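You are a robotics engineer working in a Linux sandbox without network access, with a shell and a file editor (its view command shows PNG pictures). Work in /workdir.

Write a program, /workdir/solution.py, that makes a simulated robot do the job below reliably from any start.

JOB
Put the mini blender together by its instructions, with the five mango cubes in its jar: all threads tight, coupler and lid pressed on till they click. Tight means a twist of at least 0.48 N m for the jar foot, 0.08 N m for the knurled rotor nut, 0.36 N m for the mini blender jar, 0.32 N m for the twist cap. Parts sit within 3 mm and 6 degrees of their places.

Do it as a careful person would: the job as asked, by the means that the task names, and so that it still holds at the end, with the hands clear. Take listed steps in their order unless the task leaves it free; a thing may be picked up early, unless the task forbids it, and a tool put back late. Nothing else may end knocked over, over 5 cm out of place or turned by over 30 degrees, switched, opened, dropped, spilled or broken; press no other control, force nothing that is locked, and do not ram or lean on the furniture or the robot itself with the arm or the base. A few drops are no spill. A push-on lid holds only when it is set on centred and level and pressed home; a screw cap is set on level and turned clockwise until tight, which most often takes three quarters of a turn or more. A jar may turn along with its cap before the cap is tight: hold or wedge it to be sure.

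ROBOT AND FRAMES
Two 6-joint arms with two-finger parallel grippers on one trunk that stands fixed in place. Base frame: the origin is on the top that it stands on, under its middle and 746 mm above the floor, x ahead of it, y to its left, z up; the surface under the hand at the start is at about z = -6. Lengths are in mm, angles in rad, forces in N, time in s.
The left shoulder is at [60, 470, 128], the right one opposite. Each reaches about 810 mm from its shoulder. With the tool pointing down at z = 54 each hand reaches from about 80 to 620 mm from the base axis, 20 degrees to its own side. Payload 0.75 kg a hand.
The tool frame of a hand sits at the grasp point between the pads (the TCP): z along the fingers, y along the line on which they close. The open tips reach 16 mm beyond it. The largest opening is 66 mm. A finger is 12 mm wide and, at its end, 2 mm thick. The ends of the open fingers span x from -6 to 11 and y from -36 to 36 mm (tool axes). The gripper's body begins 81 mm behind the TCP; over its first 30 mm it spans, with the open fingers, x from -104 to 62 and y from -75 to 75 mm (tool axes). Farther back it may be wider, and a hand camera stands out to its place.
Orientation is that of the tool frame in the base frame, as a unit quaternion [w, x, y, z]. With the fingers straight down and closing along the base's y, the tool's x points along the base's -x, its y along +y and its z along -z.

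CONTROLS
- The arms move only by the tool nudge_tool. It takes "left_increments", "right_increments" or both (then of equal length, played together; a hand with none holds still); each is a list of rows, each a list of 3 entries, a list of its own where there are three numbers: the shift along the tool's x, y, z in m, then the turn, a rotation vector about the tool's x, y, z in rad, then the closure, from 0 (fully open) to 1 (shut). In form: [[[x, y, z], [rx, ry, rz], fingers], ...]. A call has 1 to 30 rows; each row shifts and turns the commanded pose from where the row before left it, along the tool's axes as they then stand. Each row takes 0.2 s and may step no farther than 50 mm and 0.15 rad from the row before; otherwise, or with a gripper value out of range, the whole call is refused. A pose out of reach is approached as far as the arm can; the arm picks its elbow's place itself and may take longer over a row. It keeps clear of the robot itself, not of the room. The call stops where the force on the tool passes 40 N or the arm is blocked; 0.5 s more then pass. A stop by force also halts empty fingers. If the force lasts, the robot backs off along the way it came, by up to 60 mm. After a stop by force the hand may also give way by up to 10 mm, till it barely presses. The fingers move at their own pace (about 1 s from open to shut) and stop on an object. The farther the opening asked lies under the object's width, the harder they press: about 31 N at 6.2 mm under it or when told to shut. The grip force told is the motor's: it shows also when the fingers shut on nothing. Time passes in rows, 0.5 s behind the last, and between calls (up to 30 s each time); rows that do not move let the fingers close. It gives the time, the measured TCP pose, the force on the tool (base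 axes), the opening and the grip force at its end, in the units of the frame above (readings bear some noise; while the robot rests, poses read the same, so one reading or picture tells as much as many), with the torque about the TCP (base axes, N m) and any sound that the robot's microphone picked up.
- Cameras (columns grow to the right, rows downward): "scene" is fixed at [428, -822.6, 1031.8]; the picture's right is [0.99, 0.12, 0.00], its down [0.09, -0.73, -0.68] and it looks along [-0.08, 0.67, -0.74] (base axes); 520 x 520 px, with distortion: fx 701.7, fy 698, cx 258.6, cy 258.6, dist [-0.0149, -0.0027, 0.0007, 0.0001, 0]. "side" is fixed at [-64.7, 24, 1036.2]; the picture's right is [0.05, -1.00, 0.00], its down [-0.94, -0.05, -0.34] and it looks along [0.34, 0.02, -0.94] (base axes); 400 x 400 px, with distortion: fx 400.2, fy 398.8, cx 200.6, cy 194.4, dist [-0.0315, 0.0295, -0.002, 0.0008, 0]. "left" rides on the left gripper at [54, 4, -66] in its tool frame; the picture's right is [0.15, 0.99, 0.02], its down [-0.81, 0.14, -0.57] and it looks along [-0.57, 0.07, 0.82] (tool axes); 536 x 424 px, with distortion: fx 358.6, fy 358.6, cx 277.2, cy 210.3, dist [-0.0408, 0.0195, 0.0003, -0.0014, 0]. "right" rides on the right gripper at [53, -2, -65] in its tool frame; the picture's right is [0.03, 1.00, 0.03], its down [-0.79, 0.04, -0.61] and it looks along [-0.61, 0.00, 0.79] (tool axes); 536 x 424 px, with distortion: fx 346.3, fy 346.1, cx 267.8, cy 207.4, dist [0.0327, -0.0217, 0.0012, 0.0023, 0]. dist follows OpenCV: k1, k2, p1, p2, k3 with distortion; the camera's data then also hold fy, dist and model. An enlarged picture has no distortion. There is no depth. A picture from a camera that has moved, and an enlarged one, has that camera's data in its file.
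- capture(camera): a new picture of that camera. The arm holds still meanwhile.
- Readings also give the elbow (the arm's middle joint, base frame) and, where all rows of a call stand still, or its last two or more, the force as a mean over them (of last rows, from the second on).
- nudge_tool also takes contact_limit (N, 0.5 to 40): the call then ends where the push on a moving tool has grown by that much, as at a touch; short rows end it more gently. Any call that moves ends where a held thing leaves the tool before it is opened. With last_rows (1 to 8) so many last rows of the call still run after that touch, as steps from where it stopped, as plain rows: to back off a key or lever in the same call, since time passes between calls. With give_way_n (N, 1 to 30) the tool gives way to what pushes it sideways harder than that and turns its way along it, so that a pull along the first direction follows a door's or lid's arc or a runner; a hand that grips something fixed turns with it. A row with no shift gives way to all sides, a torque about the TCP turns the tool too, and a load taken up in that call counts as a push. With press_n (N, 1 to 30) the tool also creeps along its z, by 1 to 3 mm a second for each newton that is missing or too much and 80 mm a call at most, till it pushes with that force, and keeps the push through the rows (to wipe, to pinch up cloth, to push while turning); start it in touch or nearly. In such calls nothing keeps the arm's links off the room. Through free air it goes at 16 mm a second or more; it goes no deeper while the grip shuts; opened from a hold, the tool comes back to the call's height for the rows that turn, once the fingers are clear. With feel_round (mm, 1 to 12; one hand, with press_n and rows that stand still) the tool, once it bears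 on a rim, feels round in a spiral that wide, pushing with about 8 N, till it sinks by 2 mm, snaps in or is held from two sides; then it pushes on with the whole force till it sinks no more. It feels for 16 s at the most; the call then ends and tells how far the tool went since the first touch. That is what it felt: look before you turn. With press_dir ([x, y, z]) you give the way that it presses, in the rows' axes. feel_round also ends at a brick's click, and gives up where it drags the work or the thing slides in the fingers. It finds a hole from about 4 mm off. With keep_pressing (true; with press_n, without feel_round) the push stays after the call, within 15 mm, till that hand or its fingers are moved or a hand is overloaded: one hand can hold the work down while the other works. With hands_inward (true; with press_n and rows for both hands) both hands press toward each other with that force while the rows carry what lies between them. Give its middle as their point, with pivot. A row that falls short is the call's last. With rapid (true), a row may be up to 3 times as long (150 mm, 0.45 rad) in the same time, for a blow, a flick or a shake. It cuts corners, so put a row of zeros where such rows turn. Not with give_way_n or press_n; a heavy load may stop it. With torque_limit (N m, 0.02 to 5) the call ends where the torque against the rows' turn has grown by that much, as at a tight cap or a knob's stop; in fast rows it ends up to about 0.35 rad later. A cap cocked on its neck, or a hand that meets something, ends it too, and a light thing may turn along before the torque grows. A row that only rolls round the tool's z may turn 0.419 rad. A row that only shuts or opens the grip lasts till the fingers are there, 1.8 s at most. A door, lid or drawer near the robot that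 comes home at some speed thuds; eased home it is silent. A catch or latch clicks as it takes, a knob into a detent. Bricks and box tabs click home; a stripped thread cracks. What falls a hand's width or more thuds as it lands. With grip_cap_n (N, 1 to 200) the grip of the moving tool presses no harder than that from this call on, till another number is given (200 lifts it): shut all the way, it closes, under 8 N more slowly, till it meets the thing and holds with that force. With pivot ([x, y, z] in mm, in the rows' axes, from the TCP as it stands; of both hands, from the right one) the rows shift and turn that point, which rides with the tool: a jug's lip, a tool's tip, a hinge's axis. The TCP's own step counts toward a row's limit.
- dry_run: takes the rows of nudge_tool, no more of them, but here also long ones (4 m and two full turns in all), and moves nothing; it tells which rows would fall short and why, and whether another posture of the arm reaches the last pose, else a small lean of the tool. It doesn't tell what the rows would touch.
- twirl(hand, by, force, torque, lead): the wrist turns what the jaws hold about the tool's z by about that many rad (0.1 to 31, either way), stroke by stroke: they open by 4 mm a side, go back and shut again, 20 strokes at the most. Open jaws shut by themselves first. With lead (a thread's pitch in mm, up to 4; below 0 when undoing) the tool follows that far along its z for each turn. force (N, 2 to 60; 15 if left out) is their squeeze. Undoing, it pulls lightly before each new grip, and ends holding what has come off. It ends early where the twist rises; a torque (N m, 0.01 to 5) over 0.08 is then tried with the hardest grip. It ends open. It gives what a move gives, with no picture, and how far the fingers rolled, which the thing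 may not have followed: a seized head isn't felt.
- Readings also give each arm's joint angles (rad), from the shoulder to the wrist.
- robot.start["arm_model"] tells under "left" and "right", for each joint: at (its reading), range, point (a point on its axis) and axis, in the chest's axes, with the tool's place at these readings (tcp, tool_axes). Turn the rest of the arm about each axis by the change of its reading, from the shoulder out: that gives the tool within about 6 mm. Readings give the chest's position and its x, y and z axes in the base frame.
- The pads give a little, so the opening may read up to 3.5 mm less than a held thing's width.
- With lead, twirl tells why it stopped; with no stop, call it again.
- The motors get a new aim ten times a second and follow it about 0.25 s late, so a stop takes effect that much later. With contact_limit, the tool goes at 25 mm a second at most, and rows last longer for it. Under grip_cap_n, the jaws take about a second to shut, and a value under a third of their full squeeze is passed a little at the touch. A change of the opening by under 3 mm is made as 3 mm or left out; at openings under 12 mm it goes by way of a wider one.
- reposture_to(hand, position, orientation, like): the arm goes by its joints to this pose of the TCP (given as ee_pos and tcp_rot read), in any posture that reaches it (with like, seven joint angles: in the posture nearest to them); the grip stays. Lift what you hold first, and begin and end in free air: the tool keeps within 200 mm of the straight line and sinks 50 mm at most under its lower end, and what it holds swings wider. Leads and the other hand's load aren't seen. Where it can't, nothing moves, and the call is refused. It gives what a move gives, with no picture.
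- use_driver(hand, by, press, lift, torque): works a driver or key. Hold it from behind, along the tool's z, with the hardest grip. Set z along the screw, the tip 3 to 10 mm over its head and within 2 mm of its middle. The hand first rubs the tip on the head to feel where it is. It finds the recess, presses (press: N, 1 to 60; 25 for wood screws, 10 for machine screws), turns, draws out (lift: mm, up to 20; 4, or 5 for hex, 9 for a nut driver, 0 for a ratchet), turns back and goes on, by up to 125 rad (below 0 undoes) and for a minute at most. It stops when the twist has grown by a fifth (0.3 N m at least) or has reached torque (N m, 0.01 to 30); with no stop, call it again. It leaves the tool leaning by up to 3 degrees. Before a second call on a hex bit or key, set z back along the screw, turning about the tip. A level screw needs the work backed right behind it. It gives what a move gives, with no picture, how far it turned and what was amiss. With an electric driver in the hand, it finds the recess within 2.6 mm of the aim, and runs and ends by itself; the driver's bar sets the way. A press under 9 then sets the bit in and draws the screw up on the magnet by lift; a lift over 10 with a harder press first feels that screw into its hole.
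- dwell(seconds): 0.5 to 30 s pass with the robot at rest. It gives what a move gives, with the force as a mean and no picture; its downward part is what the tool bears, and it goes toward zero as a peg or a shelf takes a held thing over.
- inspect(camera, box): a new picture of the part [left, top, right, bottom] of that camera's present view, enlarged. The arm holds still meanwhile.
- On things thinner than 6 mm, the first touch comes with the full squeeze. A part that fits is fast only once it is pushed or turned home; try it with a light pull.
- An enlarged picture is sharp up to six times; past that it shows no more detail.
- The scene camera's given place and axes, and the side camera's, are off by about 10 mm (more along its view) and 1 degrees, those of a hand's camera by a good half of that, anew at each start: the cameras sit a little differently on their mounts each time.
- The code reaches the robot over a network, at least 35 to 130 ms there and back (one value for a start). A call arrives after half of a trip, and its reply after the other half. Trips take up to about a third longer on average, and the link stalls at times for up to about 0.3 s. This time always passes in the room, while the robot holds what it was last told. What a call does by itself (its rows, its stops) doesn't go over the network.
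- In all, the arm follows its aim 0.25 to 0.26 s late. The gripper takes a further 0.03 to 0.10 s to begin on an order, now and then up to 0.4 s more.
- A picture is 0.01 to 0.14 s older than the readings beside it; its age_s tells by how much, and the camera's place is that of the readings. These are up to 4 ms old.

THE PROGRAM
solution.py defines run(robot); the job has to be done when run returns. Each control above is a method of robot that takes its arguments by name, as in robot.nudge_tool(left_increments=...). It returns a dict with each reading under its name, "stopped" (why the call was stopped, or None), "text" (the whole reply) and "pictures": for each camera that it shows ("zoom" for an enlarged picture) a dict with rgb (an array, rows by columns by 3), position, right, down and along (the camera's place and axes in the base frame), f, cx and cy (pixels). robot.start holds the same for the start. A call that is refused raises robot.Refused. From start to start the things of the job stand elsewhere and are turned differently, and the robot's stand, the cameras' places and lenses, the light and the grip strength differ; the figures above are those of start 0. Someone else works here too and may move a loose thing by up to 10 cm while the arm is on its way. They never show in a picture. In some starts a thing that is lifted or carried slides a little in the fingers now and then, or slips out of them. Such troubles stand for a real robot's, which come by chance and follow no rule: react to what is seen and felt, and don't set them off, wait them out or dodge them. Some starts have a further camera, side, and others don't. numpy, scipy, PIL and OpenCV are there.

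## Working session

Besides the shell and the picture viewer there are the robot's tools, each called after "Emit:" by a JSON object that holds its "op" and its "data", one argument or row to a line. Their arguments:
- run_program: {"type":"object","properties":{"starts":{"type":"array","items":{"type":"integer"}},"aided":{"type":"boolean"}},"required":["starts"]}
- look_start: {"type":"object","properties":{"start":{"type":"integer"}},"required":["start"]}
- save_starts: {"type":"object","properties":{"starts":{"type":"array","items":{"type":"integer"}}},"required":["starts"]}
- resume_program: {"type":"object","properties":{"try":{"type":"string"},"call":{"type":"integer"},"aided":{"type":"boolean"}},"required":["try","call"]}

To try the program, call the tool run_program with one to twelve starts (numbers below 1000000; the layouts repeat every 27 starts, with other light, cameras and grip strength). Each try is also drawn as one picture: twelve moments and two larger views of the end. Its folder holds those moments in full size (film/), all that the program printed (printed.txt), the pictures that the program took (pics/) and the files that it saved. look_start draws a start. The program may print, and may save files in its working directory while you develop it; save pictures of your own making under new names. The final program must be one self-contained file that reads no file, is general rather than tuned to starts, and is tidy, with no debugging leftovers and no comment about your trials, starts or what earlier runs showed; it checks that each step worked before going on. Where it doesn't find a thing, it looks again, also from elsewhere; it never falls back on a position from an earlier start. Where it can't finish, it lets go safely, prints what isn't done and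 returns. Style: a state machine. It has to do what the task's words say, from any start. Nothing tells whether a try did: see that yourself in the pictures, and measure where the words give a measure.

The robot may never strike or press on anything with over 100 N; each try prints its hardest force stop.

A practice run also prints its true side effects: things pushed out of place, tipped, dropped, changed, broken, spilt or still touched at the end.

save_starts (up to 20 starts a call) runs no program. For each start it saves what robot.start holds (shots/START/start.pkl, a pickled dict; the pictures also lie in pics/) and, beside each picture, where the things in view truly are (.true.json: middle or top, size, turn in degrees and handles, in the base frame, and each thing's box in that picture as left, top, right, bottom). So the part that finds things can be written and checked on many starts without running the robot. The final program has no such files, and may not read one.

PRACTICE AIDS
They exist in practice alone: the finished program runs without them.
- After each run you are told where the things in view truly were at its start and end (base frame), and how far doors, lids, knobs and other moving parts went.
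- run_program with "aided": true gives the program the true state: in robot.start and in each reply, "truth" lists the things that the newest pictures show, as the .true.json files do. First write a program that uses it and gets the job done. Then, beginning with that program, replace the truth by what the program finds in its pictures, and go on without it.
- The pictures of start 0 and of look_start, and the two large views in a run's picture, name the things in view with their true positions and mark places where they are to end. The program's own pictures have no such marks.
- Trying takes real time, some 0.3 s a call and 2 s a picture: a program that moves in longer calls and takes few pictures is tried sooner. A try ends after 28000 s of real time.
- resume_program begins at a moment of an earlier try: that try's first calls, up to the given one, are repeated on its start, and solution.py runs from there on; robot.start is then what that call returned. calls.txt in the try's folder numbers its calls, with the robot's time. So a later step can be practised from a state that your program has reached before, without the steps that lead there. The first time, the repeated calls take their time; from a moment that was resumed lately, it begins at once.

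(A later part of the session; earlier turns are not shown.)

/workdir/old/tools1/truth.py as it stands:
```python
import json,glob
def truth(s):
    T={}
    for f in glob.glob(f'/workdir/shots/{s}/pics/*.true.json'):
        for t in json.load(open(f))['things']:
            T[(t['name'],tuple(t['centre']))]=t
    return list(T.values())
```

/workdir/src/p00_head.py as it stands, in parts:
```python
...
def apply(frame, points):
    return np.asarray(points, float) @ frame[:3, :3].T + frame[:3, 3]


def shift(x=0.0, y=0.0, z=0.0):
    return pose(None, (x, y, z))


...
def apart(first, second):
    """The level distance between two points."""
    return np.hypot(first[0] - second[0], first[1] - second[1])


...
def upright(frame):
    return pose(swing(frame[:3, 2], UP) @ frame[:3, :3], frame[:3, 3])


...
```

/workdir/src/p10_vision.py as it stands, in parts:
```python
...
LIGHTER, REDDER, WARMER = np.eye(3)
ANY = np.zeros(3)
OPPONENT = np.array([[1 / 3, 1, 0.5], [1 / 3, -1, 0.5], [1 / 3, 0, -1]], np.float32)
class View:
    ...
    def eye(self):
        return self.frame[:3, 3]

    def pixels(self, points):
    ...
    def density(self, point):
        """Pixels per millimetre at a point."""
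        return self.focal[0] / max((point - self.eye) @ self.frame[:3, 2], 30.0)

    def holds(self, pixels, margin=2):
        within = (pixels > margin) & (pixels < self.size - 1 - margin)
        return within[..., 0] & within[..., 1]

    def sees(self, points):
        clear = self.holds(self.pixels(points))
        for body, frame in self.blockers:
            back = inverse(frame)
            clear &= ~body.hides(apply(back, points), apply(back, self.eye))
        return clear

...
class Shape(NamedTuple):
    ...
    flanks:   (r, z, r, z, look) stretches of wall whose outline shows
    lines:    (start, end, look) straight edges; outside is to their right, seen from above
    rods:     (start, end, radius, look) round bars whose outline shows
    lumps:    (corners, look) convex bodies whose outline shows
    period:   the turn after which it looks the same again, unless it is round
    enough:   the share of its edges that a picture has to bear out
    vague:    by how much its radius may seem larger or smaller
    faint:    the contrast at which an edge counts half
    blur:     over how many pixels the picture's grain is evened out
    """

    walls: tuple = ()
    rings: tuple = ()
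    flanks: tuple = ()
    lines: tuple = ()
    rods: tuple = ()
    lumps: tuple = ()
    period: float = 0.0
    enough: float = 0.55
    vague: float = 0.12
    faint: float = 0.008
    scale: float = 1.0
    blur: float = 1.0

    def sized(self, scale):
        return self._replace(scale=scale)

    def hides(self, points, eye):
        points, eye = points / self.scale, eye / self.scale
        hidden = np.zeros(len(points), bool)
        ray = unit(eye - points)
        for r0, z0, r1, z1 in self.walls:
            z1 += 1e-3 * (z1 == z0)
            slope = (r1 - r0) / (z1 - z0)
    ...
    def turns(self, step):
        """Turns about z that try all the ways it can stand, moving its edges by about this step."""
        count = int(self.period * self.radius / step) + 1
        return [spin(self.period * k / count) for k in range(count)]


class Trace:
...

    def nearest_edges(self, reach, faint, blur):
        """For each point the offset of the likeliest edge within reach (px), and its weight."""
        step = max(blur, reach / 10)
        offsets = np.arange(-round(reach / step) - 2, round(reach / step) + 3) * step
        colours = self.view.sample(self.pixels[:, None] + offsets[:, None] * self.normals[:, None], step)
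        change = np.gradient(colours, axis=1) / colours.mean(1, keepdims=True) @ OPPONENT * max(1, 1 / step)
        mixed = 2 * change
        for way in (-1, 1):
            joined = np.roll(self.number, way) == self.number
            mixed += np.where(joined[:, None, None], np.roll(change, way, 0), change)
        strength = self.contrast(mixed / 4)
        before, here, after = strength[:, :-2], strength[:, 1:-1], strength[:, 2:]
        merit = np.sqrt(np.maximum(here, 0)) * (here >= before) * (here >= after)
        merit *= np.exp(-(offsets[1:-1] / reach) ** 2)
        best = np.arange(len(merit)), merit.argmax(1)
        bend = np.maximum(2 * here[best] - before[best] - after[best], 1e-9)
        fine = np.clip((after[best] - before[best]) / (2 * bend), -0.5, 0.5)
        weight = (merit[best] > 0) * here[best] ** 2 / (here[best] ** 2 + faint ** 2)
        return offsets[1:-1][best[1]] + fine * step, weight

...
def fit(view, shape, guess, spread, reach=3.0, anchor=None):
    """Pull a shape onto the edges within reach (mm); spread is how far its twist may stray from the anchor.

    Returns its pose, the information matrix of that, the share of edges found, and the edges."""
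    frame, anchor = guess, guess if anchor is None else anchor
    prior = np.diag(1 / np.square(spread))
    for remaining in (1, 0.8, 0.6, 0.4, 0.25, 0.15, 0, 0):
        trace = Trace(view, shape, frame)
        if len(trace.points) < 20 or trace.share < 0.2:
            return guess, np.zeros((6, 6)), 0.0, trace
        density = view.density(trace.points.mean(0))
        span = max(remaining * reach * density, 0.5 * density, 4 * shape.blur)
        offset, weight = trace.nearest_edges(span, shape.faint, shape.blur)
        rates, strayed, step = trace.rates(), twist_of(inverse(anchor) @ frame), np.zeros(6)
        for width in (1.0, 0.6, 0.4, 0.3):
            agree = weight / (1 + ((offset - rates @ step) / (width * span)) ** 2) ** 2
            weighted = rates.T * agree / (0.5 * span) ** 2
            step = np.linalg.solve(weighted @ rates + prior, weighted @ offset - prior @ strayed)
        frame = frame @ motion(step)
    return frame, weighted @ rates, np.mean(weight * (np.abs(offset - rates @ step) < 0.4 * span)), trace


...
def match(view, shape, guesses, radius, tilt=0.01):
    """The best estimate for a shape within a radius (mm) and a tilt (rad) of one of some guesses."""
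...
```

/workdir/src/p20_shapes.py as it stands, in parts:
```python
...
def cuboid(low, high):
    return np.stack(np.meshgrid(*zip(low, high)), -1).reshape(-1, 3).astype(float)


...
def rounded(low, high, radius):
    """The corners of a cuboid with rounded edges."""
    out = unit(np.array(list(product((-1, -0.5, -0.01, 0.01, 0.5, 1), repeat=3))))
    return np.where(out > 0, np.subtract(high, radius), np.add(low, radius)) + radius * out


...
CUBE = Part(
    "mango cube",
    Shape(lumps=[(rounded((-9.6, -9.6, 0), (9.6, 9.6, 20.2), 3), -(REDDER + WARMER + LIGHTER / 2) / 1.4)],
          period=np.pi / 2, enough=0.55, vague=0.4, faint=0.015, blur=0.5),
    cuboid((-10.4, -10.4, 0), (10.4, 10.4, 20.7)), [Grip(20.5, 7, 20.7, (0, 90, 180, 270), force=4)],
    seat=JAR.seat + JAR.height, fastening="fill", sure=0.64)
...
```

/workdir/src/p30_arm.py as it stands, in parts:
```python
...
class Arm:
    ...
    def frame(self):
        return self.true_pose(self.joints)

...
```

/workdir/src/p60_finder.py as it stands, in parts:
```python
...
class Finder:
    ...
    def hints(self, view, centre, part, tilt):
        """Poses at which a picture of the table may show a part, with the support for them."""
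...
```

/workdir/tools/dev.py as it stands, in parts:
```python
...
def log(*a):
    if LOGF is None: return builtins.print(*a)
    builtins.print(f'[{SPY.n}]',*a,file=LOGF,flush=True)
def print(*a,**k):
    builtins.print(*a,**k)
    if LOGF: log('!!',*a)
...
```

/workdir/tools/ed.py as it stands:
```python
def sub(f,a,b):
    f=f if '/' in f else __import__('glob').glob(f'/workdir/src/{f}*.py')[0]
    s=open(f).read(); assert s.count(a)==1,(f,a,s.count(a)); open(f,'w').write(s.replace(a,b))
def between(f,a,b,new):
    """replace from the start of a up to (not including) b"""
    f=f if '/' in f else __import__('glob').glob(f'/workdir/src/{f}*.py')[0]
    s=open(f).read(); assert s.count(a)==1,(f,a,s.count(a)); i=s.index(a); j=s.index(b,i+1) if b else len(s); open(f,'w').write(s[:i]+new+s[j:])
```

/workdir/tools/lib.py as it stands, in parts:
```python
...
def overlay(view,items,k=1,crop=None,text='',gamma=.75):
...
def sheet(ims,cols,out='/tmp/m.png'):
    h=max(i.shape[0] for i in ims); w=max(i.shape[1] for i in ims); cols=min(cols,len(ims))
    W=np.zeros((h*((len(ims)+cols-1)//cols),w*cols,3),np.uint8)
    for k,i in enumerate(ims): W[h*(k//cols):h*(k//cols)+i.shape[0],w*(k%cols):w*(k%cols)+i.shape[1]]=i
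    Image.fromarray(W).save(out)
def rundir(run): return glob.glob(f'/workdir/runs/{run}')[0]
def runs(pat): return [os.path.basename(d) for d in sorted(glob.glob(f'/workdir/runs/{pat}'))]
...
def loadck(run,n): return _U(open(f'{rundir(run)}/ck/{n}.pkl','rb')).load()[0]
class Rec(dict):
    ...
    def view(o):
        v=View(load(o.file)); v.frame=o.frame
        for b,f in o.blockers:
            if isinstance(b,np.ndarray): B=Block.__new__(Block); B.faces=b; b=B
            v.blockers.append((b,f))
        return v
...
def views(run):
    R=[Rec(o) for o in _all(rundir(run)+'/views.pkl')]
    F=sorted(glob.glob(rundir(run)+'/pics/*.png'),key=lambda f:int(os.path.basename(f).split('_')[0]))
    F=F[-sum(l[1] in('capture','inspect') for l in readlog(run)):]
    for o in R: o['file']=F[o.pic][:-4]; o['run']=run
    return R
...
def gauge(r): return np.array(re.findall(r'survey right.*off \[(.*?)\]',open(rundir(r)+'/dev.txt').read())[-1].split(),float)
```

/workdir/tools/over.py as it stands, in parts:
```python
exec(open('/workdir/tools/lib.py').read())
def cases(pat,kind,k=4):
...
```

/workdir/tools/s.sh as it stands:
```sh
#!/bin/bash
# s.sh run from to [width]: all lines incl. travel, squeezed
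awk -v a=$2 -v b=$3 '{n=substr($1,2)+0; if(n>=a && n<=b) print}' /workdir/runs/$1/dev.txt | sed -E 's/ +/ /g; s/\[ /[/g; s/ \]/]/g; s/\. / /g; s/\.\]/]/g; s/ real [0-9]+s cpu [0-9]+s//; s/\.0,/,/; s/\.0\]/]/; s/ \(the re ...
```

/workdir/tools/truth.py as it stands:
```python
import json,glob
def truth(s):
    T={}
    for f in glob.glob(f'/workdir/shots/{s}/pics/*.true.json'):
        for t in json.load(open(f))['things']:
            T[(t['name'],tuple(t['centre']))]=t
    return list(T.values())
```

View /workdir/runs/064_start130/film.png

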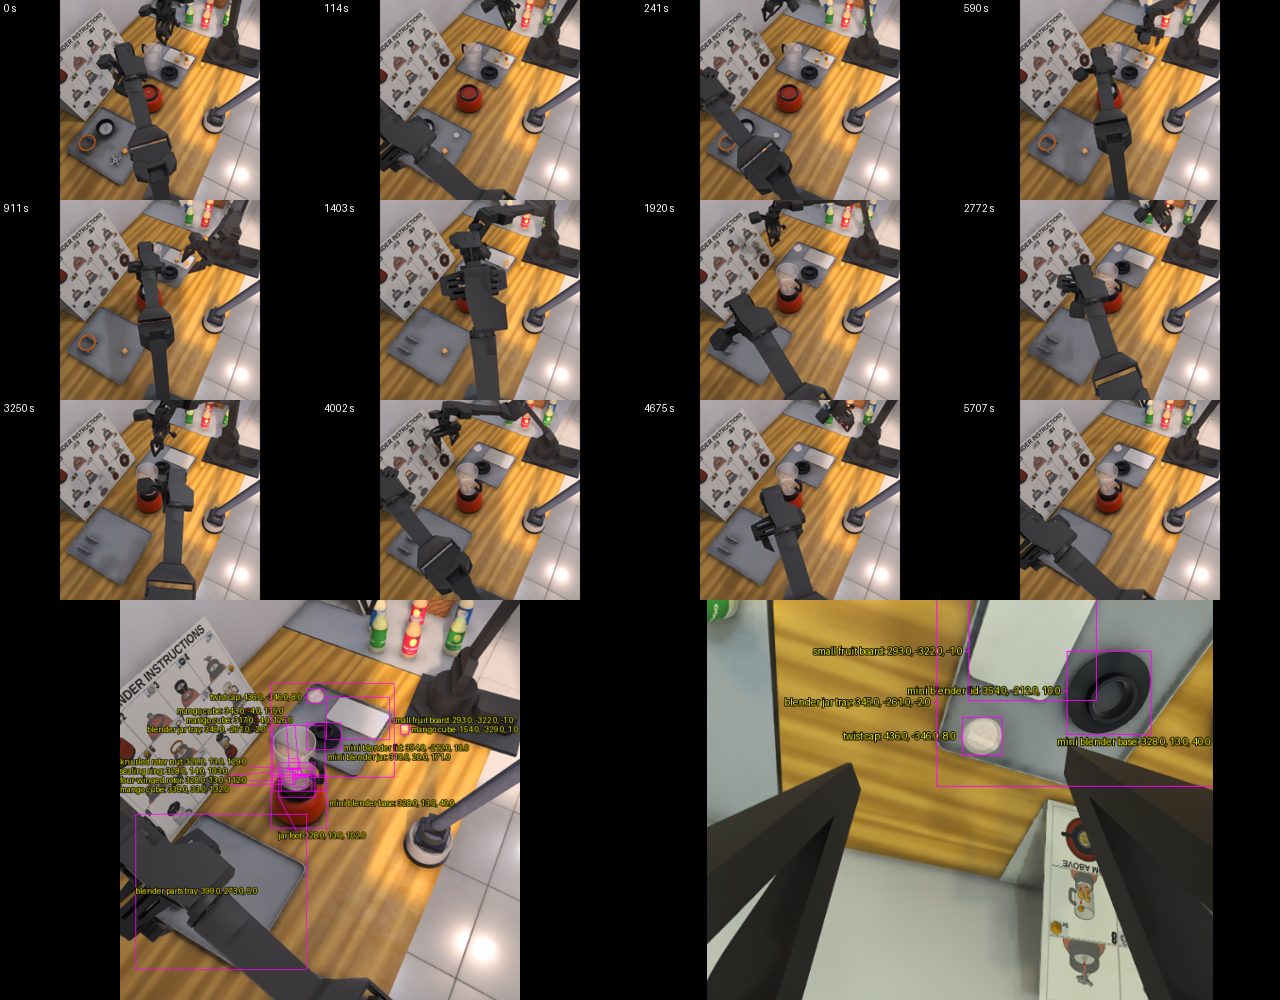

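```bash
cd /workdir; cat > /tmp/a.py <<'E'
exec(open('/workdir/tools/lib.py').read())
r='064_start130'; V=views(r); P=np.array([154,-329,1.])+[-3,0,0]
ims=[]
for o in V:
    if o.n>900: break
    v=o.view
    px=v.pixels(P[None])[0]
    if o.n>35 and v.sees(P[None])[0] and v.holds(px[None],10)[0] and (P-v.eye)@v.frame[:3,2]>50:
        d=v.density(P); R=45*d; k=110/R
        M=np.array([[k,0,110-px[0]*k],[0,k,110-px[1]*k]])
        im=cv2.warpAffine(v.rgb,M,(220,220),flags=cv2.INTER_CUBIC); cv2.putText(im,f'{o.n} {o.kind=="scan"} {d:.1f}',(2,12),0,.42,(0,0,255)); ims.append(im)
print(len(ims)); sheet(ims[:30],6)
E
python3 /tmp/a.py
```

```text
36
```

View /tmp/m.png

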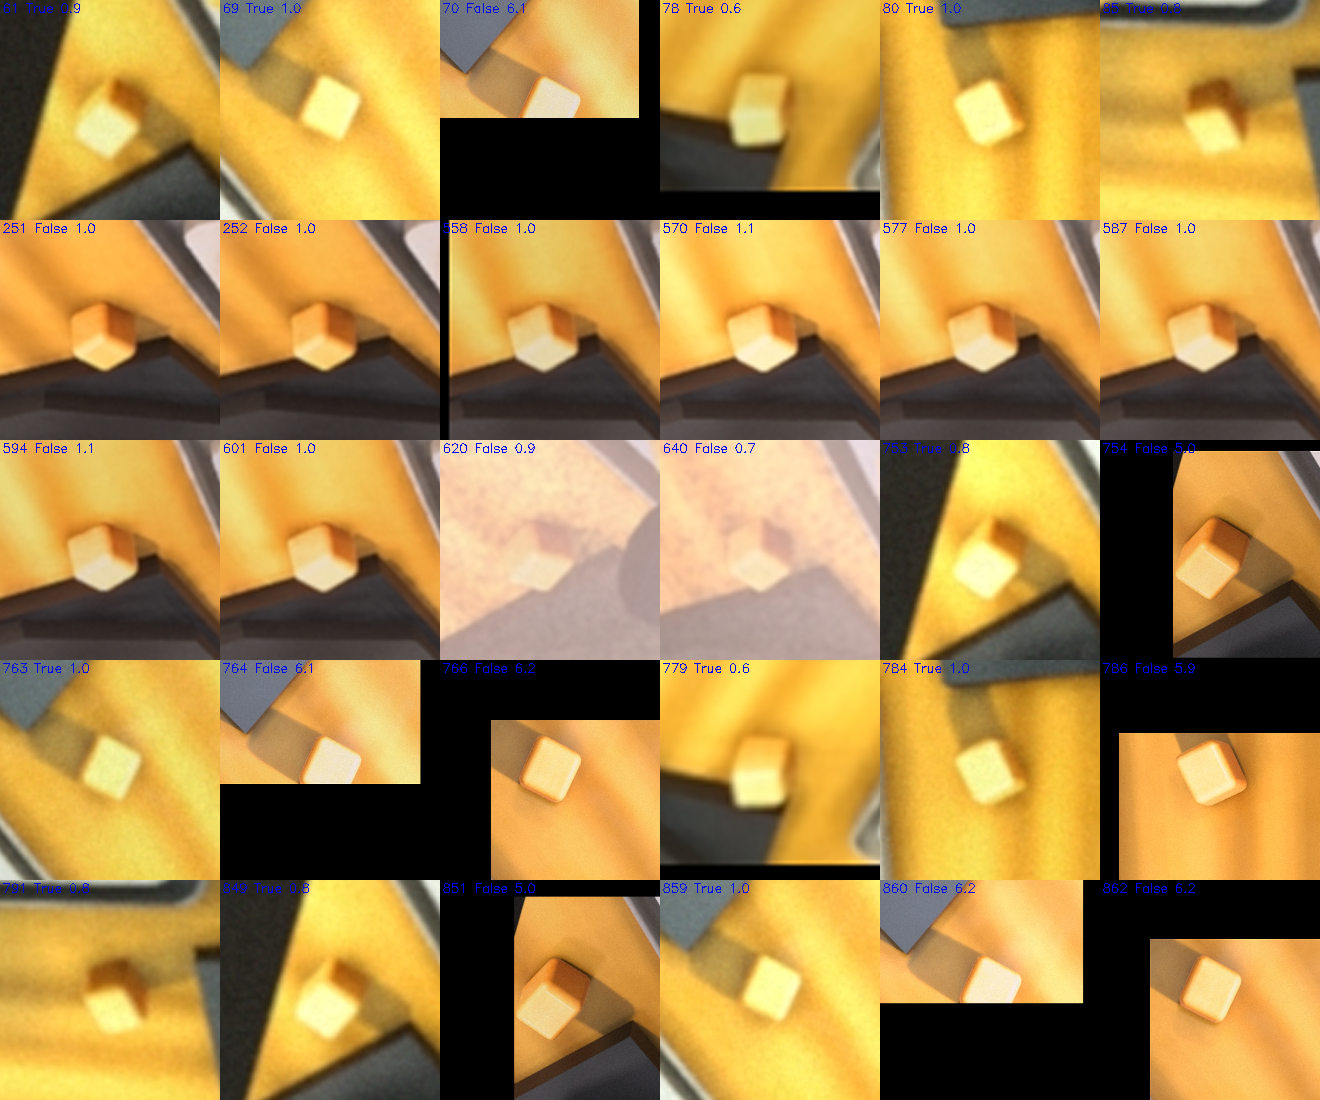

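```bash
cd /workdir; cat > /tmp/a.py <<'E'
exec(open('/workdir/tools/lib.py').read())
ims=[]
for r in runs('05[1-9]*')+runs('064*'):
    try: V=views(r); g=gauge(r)
    except Exception as e: continue
    S=[]; im=None
    for o in V:
        if o.kind is CUBE and o.truth.get('mini blender base'):
            tz=o.truth['mini blender base']['foot_top_z'][0]
            for c in o.cubes:
                P=np.array(c['centre'])
                if P[2]-tz<13 and apart(P+g,o.guess[:3,3])<12:
                    S.append(round(o.found.support,2))
                    if o.state=='find' or im is None:
                        v=o.view; im=overlay(v,[(o.sh,o.found.frame)],1,150,r[:3]+' '+r[9:]+f' {o.found.support:.2f}',1)
    if S: print(r,np.array(S)); ims.append(im)
sheet(ims,9)
E
python3 /tmp/a.py; tools/s.sh 064_start118 700 730 150 | grep -v -e travel -e face; tools/s.sh 064_start118 805 830 150 | grep -v -e travel -e face
```

```text
051_start0 [0.72 0.83 0.83 0.8 ]
051_start1 [0.86]
051_start11 [0.95 0.78 0.81 0.93]
051_start15 [0.86 0.87 0.81 0.78]
051_start17 [0.93 0.85 0.84 0.79]
051_start21 [0.78 0.88 0.77 0.83]
051_start23 [0.84]
051_start4 [0.7  0.71 0.75 0.77]
051_start5 [0.67 0.85 0.73 0.76]
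051_start8 [0.92]
052_start1 [0.89 0.89 0.77 0.73]
052_start11 [0.9  0.81 0.78 0.93]
052_start17 [0.95 0.88 0.85 0.76]
052_start30 [0.82 0.86 0.74 0.77]
052_start37 [0.87 0.91 0.85 0.83]
052_start46 [0.95 0.87 0.85 0.81]
052_start5 [0.65 0.74 0.69 0.78]
052_start51 [0.91 0.89 0.73 0.68]
052_start53 [0.95 0.89 0.87 0.78]
052_start8 [0.67 0.79 0.81 0.9 ]
053_start13 [0.86 0.84 0.87 0.67]
053_start18 [0.77 0.65 0.76 0.69]
053_start22 [0.93 0.74 0.72 0.71]
053_start27 [0.73 0.84 0.73 0.81]
053_start61 [0.87 0.9  0.83 0.75 0.88 0.9  0.86 0.69]
054_start42 [0.86 0.85 0.73 0.77]
054_start48 [0.77]
054_start50 [0.95 0.85 0.73 0.75]
054_start54 [0.74 0.87 0.85 0.79]
054_start55 [0.79 0.71 0.74 0.65]
054_start57 [0.86 0.77 0.75 0.77]
054_start58 [0.76 0.81 0.76 0.8 ]
054_start64 [0.87 0.89 0.86 0.8 ]
054_start73 [0.87 0.91 0.9  0.8 ]
054_start78 [0.88 0.79 0.65 0.65]
054_start80 [0.81 0.79 0.64 0.72]
057_start48 [0.8]
057_start50 [0.94]
057_start54 [0.76]
057_start58 [0.74]
057_start64 [0.89]
057_start80 [0.86]
058_start48 [0.76]
058_start50 [0.91]
058_start54 [0.76]
058_start58 [0.77]
058_start64 [0.89]
059_start100 [0.89]
059_start102 [0.79 0.86 0.87 0.73]
059_start105 [0.89 0.73 0.69 0.63]
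059_start81 [0.72 0.81 0.71 0.82]
059_start82 [0.81 0.8  0.74 0.77]
059_start85 [0.7  0.87 0.81 0.74]
059_start89 [0.96 0.87 0.92 0.07 0.06 0.04 0.07 0.98 0.89 0.89 0.92]
059_start92 [0.82 0.85 0.74 0.74]
059_start96 [0.94 0.81 0.85 0.76 0.71 0.58 0.63 0.67]
059_start98 [0.88 0.82 0.72 0.76]
064_start111 [0.78 0.91 0.71 0.83]
064_start113 [0.97 0.86 0.81 0.78]
064_start115 [0.84 0.82 0.73 0.62]
064_start118 [0.84 0.9  0.89 0.85]
064_start121 [0.73 0.83 0.8  0.72]
064_start126 [0.79 0.65 0.77 0.66]
[701] measure mango cube rel [-7.3 -9.3 28.5] tilt [-14.3 -23.5] | moved [-0.7 0.3 0.4] own [0.2 3.4 -2.1](0.82) [0.2 0.2 -0.1](0.65) other [0.2 0.8 2
[706] == mango cube:go_on sim 1341s
[706] == mango cube:find sim 1341s
[710] located mango cube at [260.8 -305 9.8] off [-1.2 -1 -0.2]
[710] == mango cube:pick sim 1354s
[710] plan mango cube right lean 0.0 merit 0.25
[712] seat at [378 32.6 -0.2] off [-2 -1.4 1.6] 0.79
[714] unseen right mango cube 0.06
[714] !! mango cube, pick: it is not where it was
[714] == mango cube:recover sim 1359s
[714] == mango cube:find sim 1359s
[718] located mango cube at [171.5 -247 -1.7] off [-1.5 0 0.3]
[718] == mango cube:pick sim 1371s
[718] plan mango cube right lean 0.0 merit 0.24
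[720] seat at [378.7 32.2 -0.2] off [-1.3 -1.8 1.6] 0.76
[722] take mango cube at [171.4 -246.6 -1.6] off [-1.6 0.4 0.4] 0.85
[728] gripped 17.7 19.7 [-0.1 -0.2 -1.1] [0.2 0 0.2]
[729] == mango cube:fill sim 1393s
[805] unseen right mango cube 0.16
[808] hint mango cube 0.88 at [283.6 -274.9 5.7] off [4.6 4.1 -4.3]
[812] located mango cube at [276.8 -274.4 12.8] off [-2.2 4.6 2.8]
[812] == mango cube:pick sim 1566s
[812] plan mango cube right lean 0.0 merit 0.26
[814] seat at [377.6 32.4 -0.6] off [-2.4 -1.6 1.2] 0.78
[817] unseen right mango cube 0.51
[817] !! mango cube, pick: it is not where it was
[817] == mango cube:recover sim 1579s
[817] == mango cube:find sim 1579s
[821] located mango cube at [277.9 -276.6 12.5] off [-1.1 2.4 2.5]
[821] == mango cube:pick sim 1590s
[821] plan mango cube right lean 0.0 merit 0.24
[823] seat at [378.8 32.5 -0.6] off [-1.2 -1.5 1.2] 0.76
[825] take mango cube at [277.8 -279.2 11.8] off [-1.2 -0.2 1.8] 0.65
```

View /tmp/m.png

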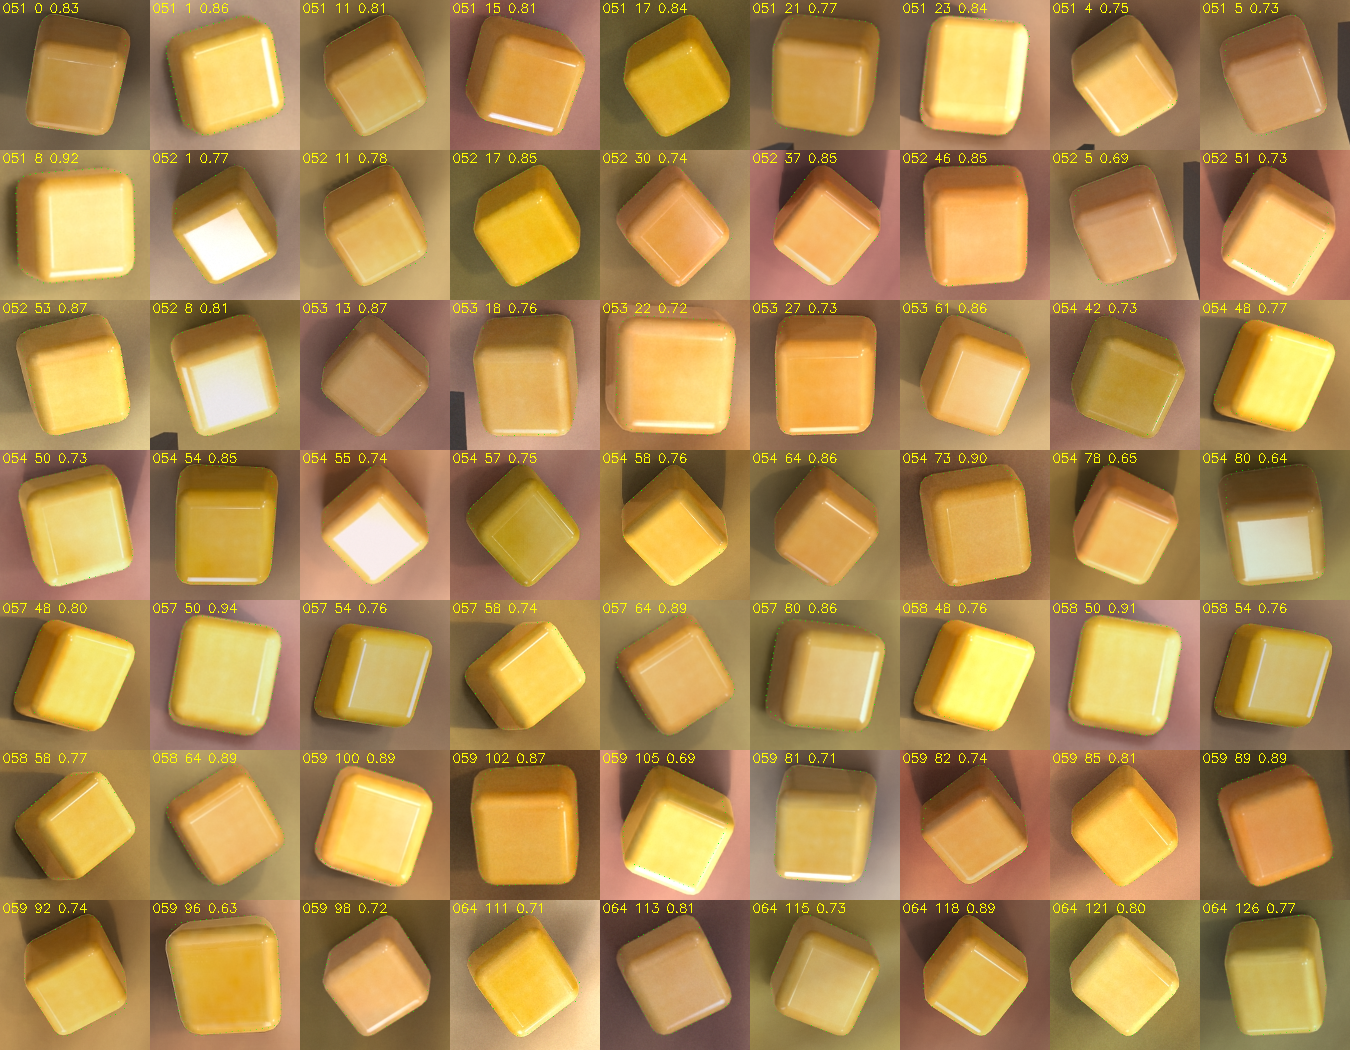

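```bash
cd /workdir; grep 'located mango' runs/064_start130/dev.txt | tail -6; cat > /tmp/a.py <<'E'
exec(open('/workdir/tools/lib.py').read())
L=CUBE.shape.lumps[0][0]
A=CUBE.shape._replace(lumps=[(L,ANY)])
shapes=[CUBE.shape,A,A._replace(blur=1.0,faint=.01),A._replace(blur=1.0,faint=.015)]
T=[];F=[]
for r in ['064_start130','064_start126','064_start115','064_start118','059_start105','059_start96','059_start89','054_start78','054_start80','053_start18','052_start5']:
    V=views(r); g=gauge(r); nf=0; done=[]
    for o in V:
        if o.kind is CUBE and o.state in('find','take_stock','pick'):
            d=min(np.linalg.norm((np.array(c['centre'])+g-o.guess[:3,3])*[1,1,.3]) for c in o.cubes)
            if 12<d<18: continue
            if d>18:
                if nf>45 or sum(apart(p,o.guess[:3,3])<10 for p in done)>1: continue
                nf+=1; done.append(o.guess[:3,3])
            elif len([t for t in T if t[0]==r])>8 and o.guess[2,3]>o.truth['mini blender base']['foot_top_z'][0]+g[2]+4: continue
            v=o.view; s=[]
            for sh in shapes:
                sh=sh.sized(o.scale); tr=sh.turns(3) if o.args[2] else [np.eye(4)]
                s.append(match(v,sh,[upright(o.guess)@t for t in tr],o.args[0],o.args[1]).support)
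            (T if d<12 else F).append((r,o.n,np.round(s,2),o.guess[:2,3].round()))
t=np.array([x[2] for x in T]); f=np.array([x[2] for x in F])
print(len(T),len(F)); print(np.percentile(t,[3,6,10,25,50],axis=0)); print(np.percentile(f,[50,90,97,100],axis=0))
for x in sorted(F,key=lambda x:-x[2][1:].max())[:12]: print('F',*x)
for x in sorted(T,key=lambda x:x[2][1:].min())[:12]: print('T',*x)
E
timeout 570 python3 /tmp/a.py
```

```text
[697] located mango cube at [ 231.8 -296.2    1.6] off [-3.2 -0.2 -0.7]
[725] located mango cube at [320.3 285.7  -3.4] off [ 0.3 -1.3  1.8]
[1068] located mango cube at [303.7 -35.9   8.7] off [ -13.3  -31.9 -105.6]
[1334] located mango cube at [316.3 -39.5   9.6] off [  -0.7  -35.5 -104.7]
[1684] located mango cube at [ 563.  -150.7   17.6] off [ 220.  -146.7 -103.1]
[2169] located mango cube at [288.9 -20.8  -1.2] off [ -28.1  -16.8 -115.4]
137 113
[[0.06 0.18 0.18 0.1 ]
 [0.62 0.68 0.66 0.65]
 [0.65 0.73 0.73 0.72]
 [0.71 0.78 0.79 0.77]
 [0.79 0.83 0.85 0.84]]
[[0.38 0.5  0.55 0.48]
 [0.5  0.63 0.71 0.68]
 [0.55 0.76 0.78 0.75]
 [0.6  0.79 0.84 0.84]]
F 059_start96 893 [0.43 0.62 0.83 0.84] [ 550. -149.]
F 059_start89 49 [0.55 0.62 0.84 0.8 ] [ 414. -221.]
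F 064_start130 792 [0.48 0.76 0.83 0.74] [ 553. -125.]
F 064_start130 756 [0.59 0.79 0.66 0.63] [306. -43.]
F 064_start130 793 [0.54 0.76 0.78 0.75] [ 559. -139.]
F 054_start80 48 [0.41 0.55 0.78 0.7 ] [562. -93.]
F 064_start130 747 [0.51 0.6  0.73 0.76] [ 583. -136.]
F 064_start130 814 [0.55 0.76 0.71 0.73] [ 552. -145.]
F 064_start130 826 [0.47 0.58 0.76 0.74] [ 598. -162.]
F 064_start130 755 [0.52 0.75 0.68 0.67] [ 573. -158.]
F 064_start130 815 [0.6  0.74 0.72 0.67] [288. -38.]
F 059_start89 54 [0.51 0.61 0.73 0.74] [ 406. -224.]
T 059_start105 702 [0.05 0.14 0.11 0.06] [269. 302.]
T 059_start105 704 [0.05 0.14 0.11 0.06] [269. 302.]
T 059_start105 706 [0.05 0.14 0.12 0.06] [269. 302.]
T 059_start105 639 [0.07 0.16 0.15 0.07] [269. 302.]
T 059_start89 598 [0.04 0.18 0.18 0.1 ] [ -22. -269.]
T 059_start89 596 [0.06 0.23 0.21 0.12] [ -22. -269.]
T 059_start89 594 [0.07 0.26 0.25 0.14] [ -22. -269.]
T 059_start89 600 [0.07 0.23 0.22 0.14] [ -22. -269.]
T 053_start18 736 [0.65 0.72 0.65 0.64] [ 163. -210.]
T 064_start126 640 [0.65 0.68 0.74 0.72] [ 160. -210.]
T 064_start118 708 [0.75 0.83 0.7  0.68] [ 262. -304.]
T 052_start5 664 [0.69 0.68 0.74 0.73] [291. 326.]
```

```bash
cd /workdir; python3 - <<'E'
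exec(open('/workdir/tools/ed.py').read())
sub('p10','''    blur:     over how many pixels the picture's grain is evened out
''','''    blur:     over how many pixels the picture's grain is evened out
    ground:   how warm the colour around it has to be
''')
sub('p10','''    blur: float = 1.0

''','''    blur: float = 1.0
    ground: float = -np.inf

''')
sub('p10','def nearest_edges(self, reach, faint, blur):','def nearest_edges(self, reach, shape):')
sub('p10','step = max(blur, reach / 10)','step = max(shape.blur, reach / 10)')
sub('p10','''(here[best] ** 2 + faint ** 2)
''','''(here[best] ** 2 + shape.faint ** 2)
        weight *= np.log(colours[:, -1]) @ OPPONENT @ WARMER > shape.ground
''')
sub('p10','trace.nearest_edges(span, shape.faint, shape.blur)','trace.nearest_edges(span, shape)')
E
cat > /tmp/a.py <<'E'
exec(open('/workdir/tools/lib.py').read())
L=CUBE.shape.lumps[0][0]
A=CUBE.shape._replace(lumps=[(L,ANY)],ground=.4)
TOP=rounded((-9.3,-9.3,15.5),(9.3,9.3,20.2),2.3)
B=A._replace(lumps=[(TOP,-LIGHTER)])
C=A._replace(lumps=[(TOP,-LIGHTER),(L,ANY)])
for r in ['064_start130','064_start126','064_start115','059_start105','054_start78','053_start18','052_start5']:
    V=views(r); g=gauge(r); job=loadck(r,max(int(os.path.basename(f)[:-4]) for f in glob.glob(rundir(r)+'/ck/*'))); k=0
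    for o in V:
        if o.kind!='scan': continue
        tz=o.truth['mini blender base']['foot_top_z'][0]
        P=[np.array(c['centre'])+g for c in o.cubes if c['centre'][2]-tz<13]
        v=o.view
        if not P or not v.sees(P[0][None])[0] or apart(P[0],o.centre)>290: continue
        k+=1
        if k>9: break
        out=[]
        for sh in (CUBE.shape,A,B,C):
            p=copy(CUBE); p.landmark=sh; p.levels=(6,) if sh is CUBE.shape else (0,)
            H=list(job.finder.hints(v,o.centre,p,.01)); t=[h[0]*p.sure for h in H if apart(h[2][:3,3],P[0])<12]
            f=[h[0]*p.sure for h in H if min(apart(h[2][:3,3],np.array(c['centre'])+g) for c in o.cubes)>12]
            out.append(f'{max(t,default=0):.2f} f{len(f)} {max(f,default=0):.2f}')
        print(r,o.n,' | '.join(out))
E
timeout 570 python3 /tmp/a.py
```

```text
064_start130 61 0.00 f2 0.52 | 0.84 f1 0.66 | 0.93 f2 0.50 | 0.91 f1 0.47
064_start130 69 0.00 f1 0.46 | 0.95 f0 0.00 | 0.98 f2 0.42 | 0.92 f1 0.44
064_start130 80 0.00 f0 0.00 | 0.72 f2 0.48 | 0.80 f2 0.40 | 0.73 f1 0.41
064_start130 85 0.00 f2 0.62 | 0.96 f0 0.00 | 0.81 f1 0.48 | 0.78 f0 0.00
064_start130 753 0.00 f2 0.51 | 0.50 f2 0.66 | 0.80 f1 0.50 | 0.75 f2 0.51
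064_start130 763 0.00 f1 0.38 | 0.79 f3 0.42 | 0.98 f2 0.54 | 0.86 f1 0.43
064_start130 784 0.00 f2 0.45 | 0.54 f5 0.54 | 0.77 f2 0.48 | 0.74 f3 0.47
064_start130 791 0.00 f3 0.63 | 0.95 f1 0.42 | 0.74 f1 0.40 | 0.83 f0 0.00
064_start130 849 0.00 f1 0.58 | 0.85 f3 0.60 | 0.81 f3 0.50 | 0.85 f2 0.52
064_start126 41 0.93 f1 0.52 | 0.00 f0 0.00 | 0.74 f0 0.00 | 0.56 f0 0.00
064_start115 70 0.77 f1 0.61 | 0.78 f0 0.00 | 0.71 f1 0.48 | 0.72 f0 0.00
059_start105 65 0.00 f3 0.47 | 0.00 f0 0.00 | 0.00 f0 0.00 | 0.00 f0 0.00
059_start105 70 0.89 f0 0.00 | 0.00 f0 0.00 | 0.40 f0 0.00 | 0.00 f0 0.00
059_start105 773 0.00 f4 0.40 | 0.00 f0 0.00 | 0.00 f0 0.00 | 0.00 f0 0.00
054_start78 67 0.95 f1 0.40 | 0.53 f0 0.00 | 0.96 f0 0.00 | 0.70 f0 0.00
053_start18 41 0.92 f1 0.47 | 0.00 f0 0.00 | 0.00 f0 0.00 | 0.00 f0 0.00
052_start5 63 0.73 f2 0.55 | 0.87 f1 0.43 | 0.95 f1 0.39 | 0.91 f0 0.00
052_start5 72 0.77 f0 0.00 | 0.96 f0 0.00 | 0.99 f1 0.42 | 0.93 f0 0.00
052_start5 87 0.00 f1 0.42 | 0.00 f0 0.00 | 0.00 f0 0.00 | 0.00 f0 0.00
052_start5 93 0.56 f0 0.00 | 0.90 f0 0.00 | 0.68 f0 0.00 | 0.72 f0 0.00
```

```bash
cd /workdir; cat > /tmp/a.py <<'E'
exec(open('/workdir/tools/lib.py').read())
L=CUBE.shape.lumps[0][0]
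A=CUBE.shape._replace(lumps=[(L,ANY)],ground=.35)
TOP=rounded((-9.3,-9.3,15.5),(9.3,9.3,20.2),2.3)
shapes=[CUBE.shape,A,A._replace(blur=1.0,faint=.01),A._replace(lumps=[(TOP,-LIGHTER),(L,ANY)],blur=1.0,faint=.01)]
T=[];F=[]
for r in ['064_start130','064_start115','059_start96','054_start78','054_start80','052_start5','052_start17']:
    V=views(r); g=gauge(r); nf=0; done=[]
    for o in V:
        if o.kind is CUBE and o.state in('find','take_stock','pick'):
            d=min(np.linalg.norm((np.array(c['centre'])+g-o.guess[:3,3])*[1,1,.3]) for c in o.cubes)
            G=[(upright(o.guess),d)]
            if r=='064_start130' and o.n<1200:
                P=shift(151,-329,-8)
                if o.view.sees(apply(P,cuboid((-11,-11,0),(11,11,20)))).all(): G.append((P,0))
            for guess,d in G:
                if 12<d<18: continue
                if d>18:
                    if nf>70 or sum(apart(p,guess[:3,3])<10 for p in done)>1: continue
                    nf+=1; done.append(guess[:3,3])
                elif guess[2,3]>o.truth['mini blender base']['foot_top_z'][0]+g[2]+4: continue
                v=o.view; s=[]; p=[]
                for sh in shapes:
                    sh=sh.sized(o.scale); tr=sh.turns(3) if o.args[2] else [np.eye(4)]
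                    m=match(v,sh,[guess@t for t in tr],o.args[0],o.args[1]); s.append(m.support); p.append(m.place)
                (T if d<12 else F).append((r,o.n,np.round(s,2),guess[:2,3].round(),p[2].round(1)))
t=np.array([x[2] for x in T]); f=np.array([x[2] for x in F])
print(len(T),len(F)); print(np.percentile(f,[50,90,97,100],axis=0))
for x in sorted(F,key=lambda x:-x[2][1:].max())[:10]: print('F',*x)
for x in T: print('T',*x)
E
timeout 570 python3 /tmp/a.py
```

```text
35 92
[[0.38 0.25 0.27 0.19]
 [0.51 0.48 0.52 0.4 ]
 [0.58 0.58 0.62 0.43]
 [0.6  0.63 0.64 0.49]]
F 064_start130 773 [0.41 0.51 0.64 0.4 ] [304.  88.] [304.3  88.7  -0.4]
F 064_start130 774 [0.41 0.6  0.64 0.4 ] [409.  31.] [407.3  31.3  -8.2]
F 064_start130 776 [0.41 0.56 0.64 0.4 ] [394.  21.] [398.7  20.5  -0.9]
F 064_start130 756 [0.59 0.63 0.52 0.47] [306. -43.] [308.  -42.7   0.7]
F 064_start130 772 [0.45 0.58 0.61 0.49] [305.  98.] [307.3  91.8  -3.4]
F 064_start130 815 [0.6  0.58 0.55 0.42] [288. -38.] [289.  -37.1  -5.4]
F 064_start130 804 [0.44 0.54 0.57 0.37] [ 184. -478.] [ 179.7 -484.4   -1.6]
F 064_start130 814 [0.55 0.51 0.55 0.21] [ 552. -145.] [ 546.6 -150.1    7.8]
F 064_start130 891 [0.42 0.48 0.53 0.41] [ 201. -450.] [ 195.2 -443.8    2.2]
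F 064_start130 893 [0.25 0.47 0.53 0.45] [ 172. -332.] [ 165.1 -334.     5.9]
T 064_start130 48 [0.87 0.27 0.27 0.25] [ 283. -359.] [ 280.6 -358.9   -4.3]
T 064_start130 729 [0.7  0.25 0.29 0.31] [320. 286.] [320.4 287.4  -2.6]
T 064_start130 766 [0.62 0.96 0.95 0.86] [ 151. -329.] [ 149.7 -329.5   -3.2]
T 064_start130 786 [0.28 0.91 0.92 0.74] [ 151. -329.] [ 148.5 -327.4   -1.3]
T 064_start130 862 [0.61 0.97 0.95 0.85] [ 151. -329.] [ 150.5 -329.7   -4.9]
T 064_start130 893 [0.5  0.82 0.92 0.81] [ 151. -329.] [ 155.5 -333.2   -3.2]
T 064_start130 961 [0.39 0.94 0.96 0.85] [ 151. -329.] [ 149.5 -328.4  -11.3]
T 064_start130 1140 [0.4  0.96 0.94 0.89] [ 151. -329.] [ 149.8 -328.5  -10.7]
T 064_start130 1169 [0.48 0.72 0.83 0.82] [ 151. -329.] [ 150.9 -331.7   -5.9]
T 064_start115 61 [0.65 0.15 0.03 0.21] [ 164. -292.] [ 163.8 -291.2   -5.9]
T 064_start115 71 [0.79 0.2  0.27 0.25] [ 188. -238.] [ 186.5 -239.4   -7.4]
T 064_start115 638 [0.73 0.88 0.88 0.72] [  62. -271.] [  65.9 -272.3   -5. ]
T 064_start115 642 [0.62 0.73 0.75 0.65] [  64. -271.] [  64.4 -272.5   -6.7]
T 064_start115 686 [0.82 0.11 0.14 0.18] [ 188. -237.] [ 195.5 -239.   -20.1]
T 064_start115 742 [0.83 0.15 0.14 0.23] [ 164. -292.] [ 165.1 -289.3   -5.5]
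T 059_start96 792 [0.85 0.86 0.84 0.74] [ 128. -300.] [ 129.  -300.4   -9. ]
T 059_start96 796 [0.76 0.84 0.8  0.62] [ 129. -301.] [ 128.5 -300.5   -6.8]
T 059_start96 871 [0.83 0.35 0.39 0.38] [267. 258.] [268.4 257.9  -4.5]
T 059_start96 918 [0.67 0.62 0.62 0.41] [ 162. -298.] [ 160.5 -298.3   -4.4]
T 054_start78 608 [0.72 0.12 0.   0.19] [268. 301.] [268.5 301.2   0.8]
T 054_start78 660 [0.65 0.83 0.83 0.79] [ 163. -267.] [ 163.8 -268.6    0.5]
T 054_start80 46 [0.85 0.21 0.22 0.2 ] [ 266. -292.] [ 267.3 -293.9    0.5]
T 054_start80 682 [0.64 0.82 0.83 0.67] [ 143. -268.] [ 141.  -266.   -14.8]
T 054_start80 686 [0.72 0.7  0.72 0.62] [ 144. -268.] [ 144.3 -268.    -5. ]
T 052_start5 52 [0.91 0.   0.   0.11] [291. 326.] [291.3 326.   -1.3]
T 052_start5 64 [0.65 0.77 0.83 0.67] [ 218. -312.] [ 219.8 -310.3    2.7]
T 052_start5 664 [0.69 0.21 0.05 0.16] [291. 326.] [290.8 326.1  -0.3]
T 052_start5 670 [0.8  0.3  0.3  0.24] [292. 325.] [291.7 326.   -2.2]
T 052_start5 742 [0.74 0.87 0.87 0.73] [ 218. -312.] [ 216.4 -312.4   -1.4]
T 052_start5 744 [0.69 0.77 0.74 0.68] [ 216. -312.] [ 217.2 -313.3   -4. ]
T 052_start5 748 [0.78 0.75 0.78 0.68] [ 217. -313.] [ 217.1 -312.8   -2.9]
T 052_start17 43 [0.95 0.93 0.95 0.63] [ 215. -264.] [ 215.8 -264.9   -3. ]
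T 052_start17 595 [0.88 0.9  0.87 0.73] [ 216. -264.] [ 213.  -262.9   -4.2]
T 052_start17 597 [0.85 0.98 0.92 0.78] [ 214. -263.] [ 215.2 -264.5   -6.7]
T 052_start17 601 [0.76 0.84 0.85 0.72] [ 215. -263.] [ 218.8 -261.4  -15.3]
```

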